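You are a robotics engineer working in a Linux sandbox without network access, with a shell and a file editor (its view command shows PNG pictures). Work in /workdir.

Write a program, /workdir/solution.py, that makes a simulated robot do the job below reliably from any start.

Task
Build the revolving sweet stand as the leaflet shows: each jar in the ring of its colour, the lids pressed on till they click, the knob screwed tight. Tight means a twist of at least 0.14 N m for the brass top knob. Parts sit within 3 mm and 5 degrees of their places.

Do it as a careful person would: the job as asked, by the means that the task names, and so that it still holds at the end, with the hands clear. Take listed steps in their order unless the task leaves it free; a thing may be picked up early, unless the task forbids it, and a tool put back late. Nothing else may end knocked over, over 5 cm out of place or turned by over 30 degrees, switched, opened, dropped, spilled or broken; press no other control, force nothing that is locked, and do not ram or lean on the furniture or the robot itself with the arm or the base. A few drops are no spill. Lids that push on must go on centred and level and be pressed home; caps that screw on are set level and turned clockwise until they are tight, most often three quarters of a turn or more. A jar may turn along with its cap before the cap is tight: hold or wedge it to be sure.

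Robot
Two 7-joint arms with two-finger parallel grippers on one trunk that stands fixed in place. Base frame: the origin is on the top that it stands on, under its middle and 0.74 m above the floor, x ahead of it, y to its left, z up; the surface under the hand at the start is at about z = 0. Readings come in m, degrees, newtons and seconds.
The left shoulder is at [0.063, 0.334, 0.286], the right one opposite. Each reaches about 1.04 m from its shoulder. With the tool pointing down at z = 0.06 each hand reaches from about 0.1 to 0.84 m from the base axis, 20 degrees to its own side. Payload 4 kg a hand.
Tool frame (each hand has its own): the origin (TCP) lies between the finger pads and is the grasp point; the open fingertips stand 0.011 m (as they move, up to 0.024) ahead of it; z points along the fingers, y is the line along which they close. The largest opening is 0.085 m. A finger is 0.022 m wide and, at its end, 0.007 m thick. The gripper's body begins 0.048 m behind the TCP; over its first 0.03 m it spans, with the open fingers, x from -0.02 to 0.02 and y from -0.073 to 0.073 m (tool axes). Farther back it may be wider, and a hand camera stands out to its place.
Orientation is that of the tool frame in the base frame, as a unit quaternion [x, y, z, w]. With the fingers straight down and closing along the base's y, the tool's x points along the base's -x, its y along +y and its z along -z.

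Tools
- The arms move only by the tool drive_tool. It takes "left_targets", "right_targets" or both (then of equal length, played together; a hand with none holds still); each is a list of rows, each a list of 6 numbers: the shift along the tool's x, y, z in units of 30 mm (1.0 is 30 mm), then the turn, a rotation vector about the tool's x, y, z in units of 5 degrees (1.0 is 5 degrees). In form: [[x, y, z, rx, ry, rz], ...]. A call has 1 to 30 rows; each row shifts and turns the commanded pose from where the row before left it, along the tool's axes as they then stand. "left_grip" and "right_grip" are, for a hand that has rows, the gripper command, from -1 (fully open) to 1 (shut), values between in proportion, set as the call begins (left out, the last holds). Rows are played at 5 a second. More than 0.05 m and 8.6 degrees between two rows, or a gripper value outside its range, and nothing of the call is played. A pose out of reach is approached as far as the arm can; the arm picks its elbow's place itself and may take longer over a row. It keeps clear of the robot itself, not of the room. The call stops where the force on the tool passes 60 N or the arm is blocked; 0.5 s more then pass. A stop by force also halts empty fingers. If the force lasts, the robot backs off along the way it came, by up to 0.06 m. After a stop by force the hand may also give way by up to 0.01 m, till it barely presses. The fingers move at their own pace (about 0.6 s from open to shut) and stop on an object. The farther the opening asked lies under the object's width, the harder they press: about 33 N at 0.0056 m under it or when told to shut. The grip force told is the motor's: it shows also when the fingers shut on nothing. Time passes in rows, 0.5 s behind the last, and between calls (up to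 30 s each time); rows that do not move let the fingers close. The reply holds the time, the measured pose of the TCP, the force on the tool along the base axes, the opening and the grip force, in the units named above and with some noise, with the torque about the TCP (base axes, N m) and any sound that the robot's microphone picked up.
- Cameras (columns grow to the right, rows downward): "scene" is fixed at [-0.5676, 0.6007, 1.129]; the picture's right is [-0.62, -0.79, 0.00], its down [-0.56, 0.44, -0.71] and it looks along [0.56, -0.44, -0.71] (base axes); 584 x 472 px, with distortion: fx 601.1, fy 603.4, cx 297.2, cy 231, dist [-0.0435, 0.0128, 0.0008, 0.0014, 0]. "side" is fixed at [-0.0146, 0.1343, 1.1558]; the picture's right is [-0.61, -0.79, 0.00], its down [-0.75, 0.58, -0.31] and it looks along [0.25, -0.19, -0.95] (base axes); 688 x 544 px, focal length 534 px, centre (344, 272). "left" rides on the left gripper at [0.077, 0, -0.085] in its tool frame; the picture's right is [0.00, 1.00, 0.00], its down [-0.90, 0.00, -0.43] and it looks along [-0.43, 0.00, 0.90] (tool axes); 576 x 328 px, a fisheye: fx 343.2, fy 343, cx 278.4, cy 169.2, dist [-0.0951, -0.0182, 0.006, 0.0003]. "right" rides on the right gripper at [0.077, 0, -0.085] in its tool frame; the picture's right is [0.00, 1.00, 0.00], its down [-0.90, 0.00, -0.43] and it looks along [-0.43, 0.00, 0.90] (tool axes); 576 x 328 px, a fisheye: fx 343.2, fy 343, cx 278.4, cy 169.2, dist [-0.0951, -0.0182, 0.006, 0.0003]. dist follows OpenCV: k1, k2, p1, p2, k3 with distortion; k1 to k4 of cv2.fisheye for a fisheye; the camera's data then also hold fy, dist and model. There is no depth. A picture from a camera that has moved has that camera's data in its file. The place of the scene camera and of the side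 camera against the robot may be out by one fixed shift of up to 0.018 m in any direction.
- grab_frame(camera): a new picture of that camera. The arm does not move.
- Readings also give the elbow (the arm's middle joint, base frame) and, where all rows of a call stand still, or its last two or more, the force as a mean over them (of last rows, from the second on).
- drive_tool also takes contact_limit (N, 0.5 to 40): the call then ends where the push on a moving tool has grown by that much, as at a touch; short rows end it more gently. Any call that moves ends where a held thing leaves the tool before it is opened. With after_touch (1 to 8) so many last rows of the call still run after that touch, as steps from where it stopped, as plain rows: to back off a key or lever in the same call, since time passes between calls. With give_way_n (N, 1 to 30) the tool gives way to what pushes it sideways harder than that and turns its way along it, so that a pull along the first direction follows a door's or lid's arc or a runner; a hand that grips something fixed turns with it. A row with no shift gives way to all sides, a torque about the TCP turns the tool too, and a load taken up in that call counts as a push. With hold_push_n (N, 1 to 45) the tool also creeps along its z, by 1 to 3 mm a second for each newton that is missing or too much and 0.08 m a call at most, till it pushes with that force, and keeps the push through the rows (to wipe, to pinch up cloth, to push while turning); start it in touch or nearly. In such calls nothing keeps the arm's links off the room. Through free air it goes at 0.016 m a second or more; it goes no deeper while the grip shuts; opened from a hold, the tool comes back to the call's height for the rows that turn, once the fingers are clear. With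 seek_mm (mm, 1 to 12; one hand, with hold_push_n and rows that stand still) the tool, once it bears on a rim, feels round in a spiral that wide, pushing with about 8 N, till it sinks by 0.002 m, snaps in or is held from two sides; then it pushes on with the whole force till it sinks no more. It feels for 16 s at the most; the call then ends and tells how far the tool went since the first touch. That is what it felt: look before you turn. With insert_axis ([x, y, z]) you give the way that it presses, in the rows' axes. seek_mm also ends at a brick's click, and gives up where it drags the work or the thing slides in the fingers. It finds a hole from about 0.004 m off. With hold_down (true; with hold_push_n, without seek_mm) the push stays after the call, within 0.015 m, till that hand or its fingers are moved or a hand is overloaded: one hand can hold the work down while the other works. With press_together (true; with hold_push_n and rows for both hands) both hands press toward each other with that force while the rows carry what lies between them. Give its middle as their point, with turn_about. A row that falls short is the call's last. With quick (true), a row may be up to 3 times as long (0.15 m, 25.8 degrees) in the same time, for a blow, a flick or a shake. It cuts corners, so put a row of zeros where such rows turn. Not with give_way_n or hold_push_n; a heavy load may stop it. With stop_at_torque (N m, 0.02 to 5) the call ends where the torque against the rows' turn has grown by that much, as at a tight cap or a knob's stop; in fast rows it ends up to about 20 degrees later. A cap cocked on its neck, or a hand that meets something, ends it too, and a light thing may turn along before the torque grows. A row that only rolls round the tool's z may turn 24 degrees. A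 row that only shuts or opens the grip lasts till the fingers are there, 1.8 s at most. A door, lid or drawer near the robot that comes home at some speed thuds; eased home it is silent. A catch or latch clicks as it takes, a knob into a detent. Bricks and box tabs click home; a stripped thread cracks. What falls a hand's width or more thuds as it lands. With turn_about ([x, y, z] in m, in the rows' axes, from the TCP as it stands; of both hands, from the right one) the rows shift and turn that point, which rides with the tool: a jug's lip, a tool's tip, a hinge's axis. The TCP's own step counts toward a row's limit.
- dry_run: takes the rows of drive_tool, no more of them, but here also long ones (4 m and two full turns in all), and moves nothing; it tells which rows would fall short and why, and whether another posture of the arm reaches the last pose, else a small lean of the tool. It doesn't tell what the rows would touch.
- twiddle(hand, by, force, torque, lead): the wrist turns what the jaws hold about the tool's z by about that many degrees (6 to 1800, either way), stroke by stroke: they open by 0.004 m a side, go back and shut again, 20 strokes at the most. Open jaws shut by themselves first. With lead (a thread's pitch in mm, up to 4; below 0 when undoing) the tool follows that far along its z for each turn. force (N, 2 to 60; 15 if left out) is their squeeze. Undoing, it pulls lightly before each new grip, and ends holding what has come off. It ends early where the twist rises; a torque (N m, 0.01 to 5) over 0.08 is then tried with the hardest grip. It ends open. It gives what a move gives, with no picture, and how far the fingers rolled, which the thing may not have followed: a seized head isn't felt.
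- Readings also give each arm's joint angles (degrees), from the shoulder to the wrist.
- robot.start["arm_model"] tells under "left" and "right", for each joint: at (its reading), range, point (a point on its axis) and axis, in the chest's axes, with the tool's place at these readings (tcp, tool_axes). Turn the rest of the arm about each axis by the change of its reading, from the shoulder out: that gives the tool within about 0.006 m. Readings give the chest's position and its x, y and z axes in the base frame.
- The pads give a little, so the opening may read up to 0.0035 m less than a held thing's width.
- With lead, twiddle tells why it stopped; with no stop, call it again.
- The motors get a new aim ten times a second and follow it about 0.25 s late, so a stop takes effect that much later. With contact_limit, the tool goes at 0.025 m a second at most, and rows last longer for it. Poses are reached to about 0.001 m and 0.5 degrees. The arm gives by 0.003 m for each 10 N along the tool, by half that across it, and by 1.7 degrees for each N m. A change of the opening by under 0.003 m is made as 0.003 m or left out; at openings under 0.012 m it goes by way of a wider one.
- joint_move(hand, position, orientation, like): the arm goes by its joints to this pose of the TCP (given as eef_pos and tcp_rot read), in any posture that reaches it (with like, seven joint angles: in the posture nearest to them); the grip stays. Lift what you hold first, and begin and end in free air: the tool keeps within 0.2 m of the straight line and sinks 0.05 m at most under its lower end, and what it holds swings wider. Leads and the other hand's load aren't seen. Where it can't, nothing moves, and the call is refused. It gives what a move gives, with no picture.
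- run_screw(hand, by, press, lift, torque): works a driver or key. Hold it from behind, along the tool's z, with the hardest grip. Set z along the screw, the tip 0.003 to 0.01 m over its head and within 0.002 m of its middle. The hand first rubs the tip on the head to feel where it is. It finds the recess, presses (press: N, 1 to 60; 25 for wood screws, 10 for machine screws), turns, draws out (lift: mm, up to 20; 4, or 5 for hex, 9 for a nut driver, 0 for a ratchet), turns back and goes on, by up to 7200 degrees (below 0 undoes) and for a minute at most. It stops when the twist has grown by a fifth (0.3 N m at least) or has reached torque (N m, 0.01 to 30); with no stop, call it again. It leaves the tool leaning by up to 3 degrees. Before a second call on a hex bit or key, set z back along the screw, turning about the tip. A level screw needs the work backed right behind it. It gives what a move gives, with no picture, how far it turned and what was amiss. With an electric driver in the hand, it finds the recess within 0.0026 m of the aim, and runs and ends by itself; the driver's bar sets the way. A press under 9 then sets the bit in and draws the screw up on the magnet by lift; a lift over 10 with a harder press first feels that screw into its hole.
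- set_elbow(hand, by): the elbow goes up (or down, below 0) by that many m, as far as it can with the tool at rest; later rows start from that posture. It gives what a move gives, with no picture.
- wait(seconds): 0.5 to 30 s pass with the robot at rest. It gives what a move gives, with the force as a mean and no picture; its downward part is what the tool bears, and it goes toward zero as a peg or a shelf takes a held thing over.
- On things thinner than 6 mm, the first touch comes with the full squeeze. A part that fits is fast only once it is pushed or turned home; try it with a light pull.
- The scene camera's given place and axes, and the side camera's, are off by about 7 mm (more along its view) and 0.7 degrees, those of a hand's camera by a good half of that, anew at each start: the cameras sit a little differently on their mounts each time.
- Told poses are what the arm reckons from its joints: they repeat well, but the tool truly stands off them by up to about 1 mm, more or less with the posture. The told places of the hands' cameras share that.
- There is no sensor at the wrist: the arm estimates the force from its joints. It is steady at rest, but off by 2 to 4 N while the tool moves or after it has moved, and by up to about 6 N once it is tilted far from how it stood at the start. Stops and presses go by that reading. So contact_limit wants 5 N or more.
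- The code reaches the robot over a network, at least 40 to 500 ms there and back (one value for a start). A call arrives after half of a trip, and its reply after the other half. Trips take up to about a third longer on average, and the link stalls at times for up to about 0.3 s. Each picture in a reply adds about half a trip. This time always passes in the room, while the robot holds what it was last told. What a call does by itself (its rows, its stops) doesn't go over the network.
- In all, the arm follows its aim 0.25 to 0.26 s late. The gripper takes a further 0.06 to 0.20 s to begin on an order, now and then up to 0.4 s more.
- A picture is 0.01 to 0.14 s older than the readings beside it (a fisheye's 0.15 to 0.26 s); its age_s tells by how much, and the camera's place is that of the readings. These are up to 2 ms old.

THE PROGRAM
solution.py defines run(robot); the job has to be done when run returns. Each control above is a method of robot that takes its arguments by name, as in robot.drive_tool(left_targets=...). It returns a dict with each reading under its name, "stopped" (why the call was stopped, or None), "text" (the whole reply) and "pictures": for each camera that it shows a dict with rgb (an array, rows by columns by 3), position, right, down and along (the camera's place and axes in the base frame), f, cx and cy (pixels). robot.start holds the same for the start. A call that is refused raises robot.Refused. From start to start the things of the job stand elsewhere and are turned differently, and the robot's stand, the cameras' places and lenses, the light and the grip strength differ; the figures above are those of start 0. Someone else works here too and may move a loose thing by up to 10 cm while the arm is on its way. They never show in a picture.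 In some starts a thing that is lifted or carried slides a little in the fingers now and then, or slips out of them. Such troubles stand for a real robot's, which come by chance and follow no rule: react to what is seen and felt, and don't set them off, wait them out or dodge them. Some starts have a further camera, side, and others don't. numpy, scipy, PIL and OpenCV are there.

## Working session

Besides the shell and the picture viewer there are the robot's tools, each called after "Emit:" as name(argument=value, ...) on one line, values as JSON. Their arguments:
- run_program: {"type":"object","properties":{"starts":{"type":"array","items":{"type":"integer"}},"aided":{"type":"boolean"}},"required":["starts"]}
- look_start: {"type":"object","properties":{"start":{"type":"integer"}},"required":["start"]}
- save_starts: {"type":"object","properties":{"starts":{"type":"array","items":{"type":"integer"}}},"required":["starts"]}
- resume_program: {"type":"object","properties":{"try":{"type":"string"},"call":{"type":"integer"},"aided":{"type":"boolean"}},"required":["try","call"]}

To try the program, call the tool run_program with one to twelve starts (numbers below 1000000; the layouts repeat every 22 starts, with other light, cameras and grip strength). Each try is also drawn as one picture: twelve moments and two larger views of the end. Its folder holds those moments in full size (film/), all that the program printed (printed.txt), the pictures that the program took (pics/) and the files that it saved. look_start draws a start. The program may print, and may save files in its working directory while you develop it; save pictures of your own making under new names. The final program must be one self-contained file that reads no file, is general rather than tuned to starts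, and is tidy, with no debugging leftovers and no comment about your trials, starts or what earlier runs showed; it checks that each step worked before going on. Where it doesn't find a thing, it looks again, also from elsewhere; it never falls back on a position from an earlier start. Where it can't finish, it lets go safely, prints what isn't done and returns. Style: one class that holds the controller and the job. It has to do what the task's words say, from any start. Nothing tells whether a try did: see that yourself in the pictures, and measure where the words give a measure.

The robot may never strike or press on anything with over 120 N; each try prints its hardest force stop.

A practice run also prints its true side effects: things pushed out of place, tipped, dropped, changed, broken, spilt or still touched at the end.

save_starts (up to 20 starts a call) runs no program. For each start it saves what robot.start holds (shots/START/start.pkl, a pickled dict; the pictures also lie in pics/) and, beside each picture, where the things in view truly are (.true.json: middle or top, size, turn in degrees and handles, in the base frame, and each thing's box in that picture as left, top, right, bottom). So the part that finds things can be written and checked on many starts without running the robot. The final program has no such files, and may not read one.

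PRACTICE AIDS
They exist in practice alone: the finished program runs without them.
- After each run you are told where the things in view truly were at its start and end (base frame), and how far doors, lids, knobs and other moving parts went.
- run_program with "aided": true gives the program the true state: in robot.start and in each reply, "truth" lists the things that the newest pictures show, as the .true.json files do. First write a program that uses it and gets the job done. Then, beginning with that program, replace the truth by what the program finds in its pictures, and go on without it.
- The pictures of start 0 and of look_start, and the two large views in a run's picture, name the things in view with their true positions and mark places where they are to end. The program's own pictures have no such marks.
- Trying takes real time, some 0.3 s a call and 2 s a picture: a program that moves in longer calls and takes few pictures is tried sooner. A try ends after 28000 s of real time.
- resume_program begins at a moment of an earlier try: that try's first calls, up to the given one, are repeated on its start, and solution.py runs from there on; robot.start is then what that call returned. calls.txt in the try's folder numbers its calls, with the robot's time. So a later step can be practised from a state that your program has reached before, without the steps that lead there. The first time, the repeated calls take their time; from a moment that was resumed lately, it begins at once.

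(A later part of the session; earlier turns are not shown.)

```bash
cd /workdir; wc -l src/*; cat dev/fk.sh dev/mk.sh dev/build.sh
```

```text
   91 src/a_head.py
  251 src/b_kin.py
  217 src/c_plan.py
  420 src/d_see.py
  327 src/m_class.py
  335 src/n_job.py
    4 src/z_run.py
 1645 total
#!/bin/bash
# runs the fake on the given cases, two at a time
cd /workdir; export OMP_NUM_THREADS=1; echo "$@" | xargs -n1 | xargs -P2 -I{} sh -c 'python3 dev/fake.py {} 2>&1 | tr "\n" " " | sed "s/The stand is built. */ok /" | cut -c1-${W:-330}; echo' | grep .
#!/bin/bash
# builds the logging version as /tmp/sol_dev.py; with "run" also as solution.py
cd /workdir; cat src/[a-y]_*.py dev/tail.py > /tmp/sol_dev.py; python3 -c "import ast;ast.parse(open('/tmp/sol_dev.py').read())"
[ "$1" = run ] && cp /tmp/sol_dev.py solution.py; true
#!/bin/bash
# usage: build.sh [extra files appended]
cd /workdir; cat src/[a-y]_*.py "$@" > solution.py; python3 -c "import ast;ast.parse(open('solution.py').read())"
```

```bash
cd /workdir; cat src/a_head.py src/b_kin.py
```

```text
"""Builds the revolving sweet stand in the leaflet's order: washer, turntable, sign, knob, jars, lids.

Lengths are in metres and angles in radians, in the base frame unless a comment says otherwise.
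"""
import itertools
from functools import partial
from types import SimpleNamespace as Record

import cv2
import numpy as np
from scipy import ndimage
from scipy.optimize import least_squares
from scipy.sparse.csgraph import dijkstra
from scipy.spatial import Delaunay
from scipy.spatial.transform import Rotation, Slerp

HANDS = ("left", "right")
COLOURS = ("red", "green", "yellow", "brown")  # the rings, anticlockwise from above
UP = np.array([0.0, 0.0, 1.0])
DEG = np.pi / 180

SPINDLE_TOP, RING_CIRCLE = 0.182, 0.064
BOARD_TOP, PEG_SEAT = 0.010, 0.018  # the washer comes on the short peg of a wooden board
SHORT_PEG, TALL_PEG = -0.076, 0.064  # along the board, from its middle
KNOB_PITCH, KNOB_TORQUE = 1.25, 0.26  # mm and N m

# body: upright cylinders (radius, from, to) over a part's underside. width: where it is gripped, at the height hold,
# with the pads reaching depth below that. seat: the underside's height where the hand puts it on the stand, give or
# take slack; from there the washer drops and the knob is screwed down by sink. lifts: the heights to carry it at.
# tilts: leans of the tool in degrees; the washer and the turntable need one at which the spindle passes the hand.
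TILTS = (0, 15, -15, 30, -30, 45, -45, -58)
PARTS = {
    "foot": Record(body=[(0.075, 0, 0.012), (0.05, 0, 0.024), (0.025, 0, 0.030), (0.005, 0, SPINDLE_TOP)],
                   seat=0.0, sink=0),
    "washer": Record(body=[(0.016, 0, 0.004)], width=0.031, hold=0.002, depth=0.0075,
                     seat=0.046, slack=0.006, sink=0.016, lifts=(0.205,), tilts=(40, -52)),
    "turntable": Record(body=[(0.098, 0, 0.016), (0.014, 0, 0.050)], width=0.028, hold=0.038, depth=0.018,
                        seat=0.034, slack=0.016, sink=0, lifts=(0.21,), tilts=(40, -52)),
    "sign": Record(body=[(0.011, 0, 0.056), (0.027, 0.056, 0.085)], width=0.053, hold=0.072, depth=0.016,
                   seat=0.084, slack=0.016, sink=0, lifts=(0.21,), tilts=TILTS),
    "knob": Record(body=[(0.014, 0, 0.022)], width=0.028, hold=0.010, depth=0.007,
                   seat=0.1775, slack=0.003, sink=0.0075, lifts=(0.205,), tilts=(0,)),
    "jar": Record(body=[(0.027, 0, 0.068), (0.023, 0, 0.082)], width=0.053, hold=0.055, depth=0.018,
                  seat=0.039, slack=0.005, sink=0, lifts=(0.14, 0.215), tilts=TILTS),
    "lid": Record(body=[(0.026, 0, 0.011), (0.009, 0, 0.028)], width=0.017, hold=0.022, depth=0.007,
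                  seat=0.114, slack=0.003, sink=0, lifts=(0.165, 0.215), tilts=(0, 15, -15)),
}
ASIDE_LIFTS = (0.11, 0.215)
SMALL = ("washer", "sign", "knob", "jar", "lid")  # what may stand on the board

# How a fallen part can come to rest: at these leans, in degrees from upright. It is then gripped across width, at hold
# along its axis. A picture has to fit such a lean better than the upright part by doubt.
TOPPLED = {"sign": Record(leans=(90, 180), width=0.053, hold=0.071, doubt=0.0),
           "knob": Record(leans=(113, 145, 180), width=0.028, hold=0.009, doubt=-0.06),
           "jar": Record(leans=(90,), width=0.053, hold=0.035, doubt=0.03),
           "lid": Record(leans=(138,), width=0.052, hold=0.005, doubt=0.25)}
RIGHTING_TILTS = (-58, -50, -45, 32, 40, 45)  # from these the tool can swing through a quarter turn

# How things look: round bodies, each as its corners (radius, height), its distance and its angle from the middle.
RING_PROFILE = ((0.0308, 0.0045), (0.0308, 0.0158), (0.0277, 0.0152))
PROFILES = {
    "foot": [(((0.075, 0.0003), (0.075, 0.0075)), 0, 0), (((0.005, 0.03), (0.005, 0.17)), 0, 0)],
    "washer": [(((0.0156, 0.0002), (0.0156, 0.0037), (0.0053, 0.004)), 0, 0)],
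    "turntable": [(((0.098, 0), (0.098, 0.0045)), 0, 0), (((0.014, 0.005), (0.014, 0.05), (0.0055, 0.05)), 0, 0)]
    + [(RING_PROFILE, RING_CIRCLE, quarter * np.pi / 2) for quarter in range(4)],
    "sign": [(((0.0105, 0), (0.0105, 0.05), (0.0264, 0.057), (0.0264, 0.0835), (0.0052, 0.085)), 0, 0)],
    "knob": [(((0.014, 0.001), (0.014, 0.011), (0.0129, 0.015), (0.0112, 0.018), (0.007, 0.0212)), 0, 0),
             (((0.004, 0),), 0, 0)],
    "jar": [(((0.0243, 0.0015), (0.0265, 0.025), (0.0265, 0.0655), (0.0222, 0.0815)), 0, 0)],
    "lid": [(((0.026, 0), (0.026, 0.0098)), 0, 0), (((0.0088, 0.021), (0.0088, 0.0246), (0.006, 0.0278)), 0, 0),
            (((0.0228, 0),), 0, 0)],
    "board": [(((0.0045, BOARD_TOP), (0.0045, 0.045)), TALL_PEG, 0)],
    "leaflet": [],
}
JAR_NECK = ((0.026, 0.059), (0.026, 0.065), (0.0217, 0.0705), (0.0217, 0.082))  # shows which way a lying jar points
AROUND = ((1, 1), (1, -1), (-1, -1), (-1, 1), (1, 1))
CORNERS = {"board": [(0.105 * i, 0.033 * j, BOARD_TOP) for i, j in AROUND],
           "leaflet": [(0.021 - 0.076 * i, 0.21 * j, 0.132 + 0.132 * i) for i, j in AROUND]}

# The trunk as upright cylinders (x, y, radius, from, to): its base, bracket, pole and head.
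TRUNK = ([(0, 0, 0.053, 0, 0.09)] + [(x, 0, 0.04, 0.09, 0.135) for x in (-0.075, -0.02, 0.04)]
         + [(-0.266 * (z - 0.07), 0, 0.034, z, z + 0.1) for z in np.arange(0.12, 0.7, 0.1)]
         + [(-0.15, 0, 0.11, 0.75, 0.92)])
PARKED = np.array([0, -10, 0, 65, 0, 100, 0]) * DEG
SURVEY = np.array([[10, 0, 0, 70, 0, 105, 90], [10, 15, 0, 55, 0, 80, 0], [25, 0, 0, 65, 0, 105, 0],
                   [10, 0, 0, 70, 0, 105, -90]]) * DEG
TABLE = (-0.12, 1.05, -0.72, 0.72)  # bounds of the search: x from, x to, y from, y to
FULL_OPENING = 0.085
TOP, HOVER = 4, 20  # the steps of a carry at which the lift ends and the lowering begins
ALL_ROUND = np.arange(24) * 15 * DEG


# ---------------------------------------------------------------- arms and clearances

def unit(vectors):
    return vectors / np.maximum(np.linalg.norm(vectors, axis=-1, keepdims=True), 1e-12)


def wrap(angle):
    return (angle + np.pi) % (2 * np.pi) - np.pi


def altered(record, **changes):
    return Record(**{**vars(record), **changes})


def level(angle):
    """Level unit vectors that point at these angles."""
    return np.stack([np.cos(angle), np.sin(angle), np.zeros(np.shape(angle))], -1)


def tool_axes(heading, tilt):
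    """Axes of a tool that points down, swung by tilt toward heading. With tilt > 0 the camera is underneath."""
    heading, tilt = np.broadcast_arrays(heading, tilt)
    ahead, cos, sin = level(heading), np.cos(tilt)[..., None], np.sin(tilt)[..., None]
    return np.stack([-cos * ahead - sin * UP, np.cross(UP, ahead), sin * ahead - cos * UP], -1)


def make_arm(model, chest):
    arm = Record(at=np.array(model["at"]) * DEG, range=np.array(model["range"]) * DEG,
                 point=np.array(model["point"]) + chest, axis=unit(np.array(model["axis"])),
                 tcp=np.array(model["tcp"]) + chest, tool=Rotation.from_matrix(np.array(model["tool_axes"]).T))
    arm.cross = [np.cross(np.eye(3), axis) for axis in arm.axis]
    points, axes, tcp, _ = forward(arm, np.zeros(7))
    arm.shoulder = np.append(points[0, :2], points[1, 2])
    arm.lengths = np.diff([points[1, 2], points[3, 2], points[5, 2], tcp[2]])
    arm.signs = np.sign(axes.sum(1))
    return arm


def forward(arm, joints):
    """Points and axes of the joints, the TCP and the tool's axes at these joint angles."""
    turn, shift, points, axes = np.zeros(joints.shape[:-1] + (3, 3)) + np.eye(3), 0, [], []
    for i, cross in enumerate(arm.cross):
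        points.append(turn @ arm.point[i] + shift)
        axes.append(turn @ arm.axis[i])
        angle = (joints[..., i] - arm.at[i])[..., None, None]
        turn = turn @ (np.eye(3) + np.sin(angle) * cross + (1 - np.cos(angle)) * (cross @ cross))
        shift = points[-1] - turn @ arm.point[i]
    return np.stack(points, -2), np.stack(axes, -2), turn @ arm.tcp + shift, turn @ arm.tool.as_matrix()


def postures(arm, tcp, axes, swivel, flip):
    """Joint angles for tool poses, with the elbow swung out by swivel and the wrist bent by flip (+1 or -1)."""
    def zyz(m, side):
        return [np.arctan2(side * m[..., 1, 2], side * m[..., 0, 2]), side * np.arccos(np.clip(m[..., 2, 2], -1, 1)),
                np.arctan2(side * m[..., 2, 1], -side * m[..., 2, 0])]

    upper, fore, hand = arm.lengths
    wrist = tcp - hand * axes[..., 2] - arm.shoulder
    span = np.clip(np.linalg.norm(wrist, axis=-1), upper - fore + 1e-3, upper + fore - 1e-4)
    along = unit(wrist)
    above = unit(UP - along[..., 2:] * along)
    out = np.cos(swivel)[..., None] * above + np.sin(swivel)[..., None] * np.cross(along, above)
    lift = np.arccos((upper ** 2 + span ** 2 - fore ** 2) / (2 * upper * span))[..., None]
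    first = np.cos(lift) * along + np.sin(lift) * out
    second = unit(span[..., None] * along - upper * first)
    hinge = unit(np.cross(first, second))
    frames = [np.stack([np.cross(hinge, link), hinge, link], -1) for link in (first, second)]
    side = np.where((first * along)[..., :2].sum(-1) < 0, -1, 1)
    angles = (zyz(frames[0], side) + [np.arccos((first * second).sum(-1))]
              + zyz(np.swapaxes(frames[1], -1, -2) @ (axes * [-1, -1, 1]), flip))
    return np.stack(angles, -1) * arm.signs


def follow(arm, joints, tcps, axes):
    """Joint angles along tool paths (path, step, ...), moved by least joint motion as the robot does it.

    Also gives each path's worst miss of a pose.
    """
    route, miss = [], 0
    for step in range(tcps.shape[1]):
        for _ in range(3):
            points, spins, tcp, tool = forward(arm, joints)
            error = np.concatenate([tcps[:, step] - tcp, np.cross(tool, axes[:, step], axis=1).sum(2) / 2], 1)
            rates = np.concatenate([np.cross(spins, tcp[:, None] - points), spins], 2)
            gram = np.swapaxes(rates, 1, 2) @ rates + 2e-4 * np.eye(6)
            joints = joints + np.clip(rates @ np.linalg.solve(gram, error[..., None]), -0.4, 0.4)[..., 0]
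        route.append(joints)
        miss = np.maximum(miss, np.linalg.norm(error[:, :3], axis=1))
    return np.stack(route, 1), miss


def joint_room(arm, joints):
    """Least angle to a joint's end. The elbow's folded end counts less, since reach near the base depends on it."""
    room = np.minimum(joints - arm.range[:, 0], (arm.range[:, 1] - joints) * [1, 1, 1, 2, 1, 1, 1])
    return room.min(-1)


def fingertip(opening):
    """How far the fingertips stand ahead of the TCP."""
    return np.sqrt(0.0575 ** 2 - (opening / 2 - 0.0057) ** 2) - 0.033


def grip_point(part, tilt):
    """The point of the tool, in its own axes, that holds the part when the tool leans by tilt."""
    sin = np.abs(np.sin(tilt))
    aside = np.clip(0.011 - part.depth / (2 * sin + 1e-9), 0, 0.011)
    back = (part.depth - (0.011 - aside) * sin) / np.cos(tilt)
    return np.stack([np.sign(tilt) * aside, 0 * aside, fingertip(part.width) - back], -1)


def hand_balls(opening):
    """Balls (x, y, z, radius) that cover a hand, in the tool's axes. The first eight are the pads."""
    half, tip, shut = opening / 2, fingertip(opening), FULL_OPENING - opening
    root, knuckle = np.array([half + 0.014, tip - 0.05]), np.array([0.058 - 0.1 * shut, 0.28 * shut - 0.087])
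    sides = list(itertools.product((-1, 1), (-1, 1)))
    balls = [(0.005 * i, j * (half + 0.006), tip - back, 0.007) for back in (0.006, 0.024) for i, j in sides]
    balls += [(0.007 * i, j * y, z, 0.014) for y, z in (root, (root + knuckle) / 2, knuckle) for i, j in sides]
    balls += [(0, y, z, 0.02) for y, z in ((-0.012, -0.069), (0.012, -0.069), (-0.025, -0.092), (0.025, -0.092))]
    balls += [(0, 0, -z, 0.041) for z in (0.13, 0.165, 0.205, 0.245)] + [(0, 0, -z, 0.052) for z in (0.28, 0.31)]
    balls += [(-0.045, y, z, 0.014) for y in (-0.008, 0.008) for z in (-0.094, -0.113)]
    balls += [(0.081, 0, -0.101, 0.021)] + [(0.06, y, -0.156, 0.021) for y in (-0.03, 0, 0.03)]
    return np.array(balls)


def carried_balls(part):
    """Balls that cover a part, about its grip point."""
    balls = []
    for radius, low, high in part.body:
        if radius > 0.09:
            balls += [(*(level(a) * (radius - 0.012) + UP * (low + high) / 2), 0.016) for a in np.arange(16) * np.pi / 8]
        else:
            rise = min(radius * 0.6, (high - low) / 2)
            balls += [(0, 0, z, radius * 1.1) for z in (low + rise, high - rise)]
    return np.array(balls) - [0, 0, part.hold, 0]


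def placed(balls, tcp, axes):
    return tcp[..., None, :] + balls[:, :3] @ np.swapaxes(axes, -1, -2)


def link_balls(points):
    """Centres of balls along the upper arm and the forearm."""
    shares = np.array([0.25, 0.5, 0.75, 1.0])[:, None]
    shoulder, elbow, wrist = (points[..., i, None, :] for i in (1, 3, 5))
    return np.concatenate([shoulder + shares * (elbow - shoulder), elbow + 0.8 * shares * (wrist - elbow)], -2)


def gaps(centres, radii, room, far=0.13):
    """Free distance from each ball to the cylinders and the flat-faced solids of a room, up to far."""
    x, y, z = np.ascontiguousarray(np.moveaxis(centres, -1, 0), np.float32)
    gap = np.full(x.shape, far, np.float32)
    least, most = (f([x, y, z], axis=tuple(range(1, x.ndim + 1)), initial=i) for f, i in ((np.min, 9), (np.max, -9)))
    cx, cy, radius, low, high = room.cylinders.T
    apart = np.maximum(np.column_stack([cx - radius, cy - radius, low]) - most,
                       least - np.column_stack([cx + radius, cy + radius, high]))
    for cx, cy, radius, low, high in room.cylinders[apart.max(1) < far].tolist():
        aside, over = np.sqrt((x - cx) ** 2 + (y - cy) ** 2) - radius, np.maximum(low - z, z - high)
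        outside = np.sqrt(np.maximum(aside, 0) ** 2 + np.maximum(over, 0) ** 2)
        gap = np.minimum(gap, outside + np.minimum(np.maximum(aside, over), 0))
    for faces in room.solids:
        gap = np.minimum(gap, np.max([a * x + b * y + c * z + d for a, b, c, d in faces.tolist()], axis=0))
    return gap - radii


def hand_gap(balls, tcp, axes, room):
    """Least free distance round a hand. The pads may come down to the table, the rest may not."""
    centres = placed(balls, tcp, axes)
    return np.minimum(gaps(centres, balls[:, 3], room).min(-1), (centres[..., 2] - balls[:, 3])[..., 8:].min(-1))


def arm_gap(arm, joints, room):
    """Least free distance round an arm's links, and between its hand and its own upper arm."""
    points, _, tcp, axes = forward(arm, joints)
    links, hand = link_balls(points), hand_balls(FULL_OPENING)[8:]
    own = np.linalg.norm(placed(hand, tcp, axes)[..., None, :] - links[..., None, :3, :], axis=-1).min(-1) - hand[:, 3]
    links = links[..., 1:, :]
    return np.minimum(np.minimum(gaps(links, 0.05, room), links[..., 2] - 0.05).min(-1), own.min(-1) - 0.055)


def faces_of(thing):
    """The faces (normal, offset) of the board, or of the wedge that the leaflet and its prop fill."""
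    front, side = level(thing.yaw), level(thing.yaw + np.pi / 2)
    if thing.kind == "board":
        normals = np.array([front, side, -front, -side, UP])
        points = normals * np.array([0.105, 0.033, 0.105, 0.033, BOARD_TOP])[:, None]
    else:
        normals = np.array([0.866 * front + 0.5 * UP, side, -0.988 * front + 0.15 * UP, -side, UP])
        points = np.array([0.1 * front, 0.212 * side, -0.105 * front, -0.212 * side, 0.268 * UP])
    return np.column_stack([normals, -(normals * (thing.at + points)).sum(1)])


def rest_height(kind, lean):
    """How high the point lies at which a toppled part is gripped."""
    return max((TOPPLED[kind].hold - height) * np.cos(lean) + radius * np.sin(lean)
               for profile, _, _ in PROFILES[kind] for radius, height in profile)


def frame_of(thing):
    """The middle of a thing's underside and its own axes. A toppled thing's place is the one under its grip point."""
    axes = Rotation.from_euler("yz", [thing.lean, thing.yaw]).as_matrix()
    if thing.lean:
        return thing.at + rest_height(thing.kind, thing.lean) * UP - TOPPLED[thing.kind].hold * axes[:, 2], axes
    return thing.at, axes


def radius_of(thing):
    """How far a thing reaches out from its place."""
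    if thing.lean:
        return max(np.hypot(radius, end - TOPPLED[thing.kind].hold) for radius, *ends in PARTS[thing.kind].body for end in ends)
    return max(radius for radius, _, _ in PARTS[thing.kind].body)


def part_of(thing):
    """A thing's measures as it lies, with the pads kept off what it lies on."""
    part = PARTS[thing.kind]
    if thing.lean:
        hold = rest_height(thing.kind, thing.lean)
        return altered(part, width=TOPPLED[thing.kind].width, hold=hold, depth=min(hold - 0.003, 0.015),
                       body=[(radius_of(thing) / 1.1, hold, hold)])
    return altered(part, depth=0.0012) if thing.kind == "washer" and thing.at[2] != PEG_SEAT else part


def cylinders_of(thing):
    """A thing as upright cylinders (x, y, radius, from, to); of the board, its pegs."""
    if thing.kind == "board":
        return [(*(thing.at + aside * level(thing.yaw))[:2], 0.006, 0, top)
                for aside, top in ((TALL_PEG, 0.046), (SHORT_PEG, PEG_SEAT))]
    body = PARTS[thing.kind].body if thing.kind in PARTS else []
    if thing.lean:
        origin, axes = frame_of(thing)
        return [(x, y, radius, 0, z + radius * np.sin(thing.lean)) for radius, low, high in body
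                for x, y, z in origin + np.outer(np.linspace(low + 0.005, high - 0.005, 3), axes[:, 2])]
    return [(*thing.at[:2], radius, thing.at[2] + low, thing.at[2] + high) for radius, low, high in body]


def swing(shoulder, start, end, steps):
    """Points from start to end that curve round the shoulder where the straight way would pass close to it."""
    shares = np.linspace(0, 1, steps + 1)[1:, None]
    points = start[..., None, :] + shares * (end - start)[..., None, :]
    ends = [np.linalg.norm((p - shoulder)[..., :2], axis=-1) for p in (start, end)]
    flat = (points - shoulder) * [1, 1, 0]
    short = np.minimum(np.minimum(*ends), 0.33)[..., None] - np.linalg.norm(flat, axis=-1)
    return points + unit(flat) * np.maximum(short, 0)[..., None]


def arm_cylinders(arm, joints, with_hand=True):
    """An arm and its base as upright cylinders."""
    points, _, tcp, axes = forward(arm, joints)
    centres = np.vstack([link_balls(points), tcp - np.outer([0.03, 0.1, 0.17, 0.24, 0.31] * with_hand, axes[:, 2])])
    return [(x, y, 0.065, z - 0.06, z + 0.06) for x, y, z in centres] + [(*points[0, :2], 0.05, 0, 0.34)]
```

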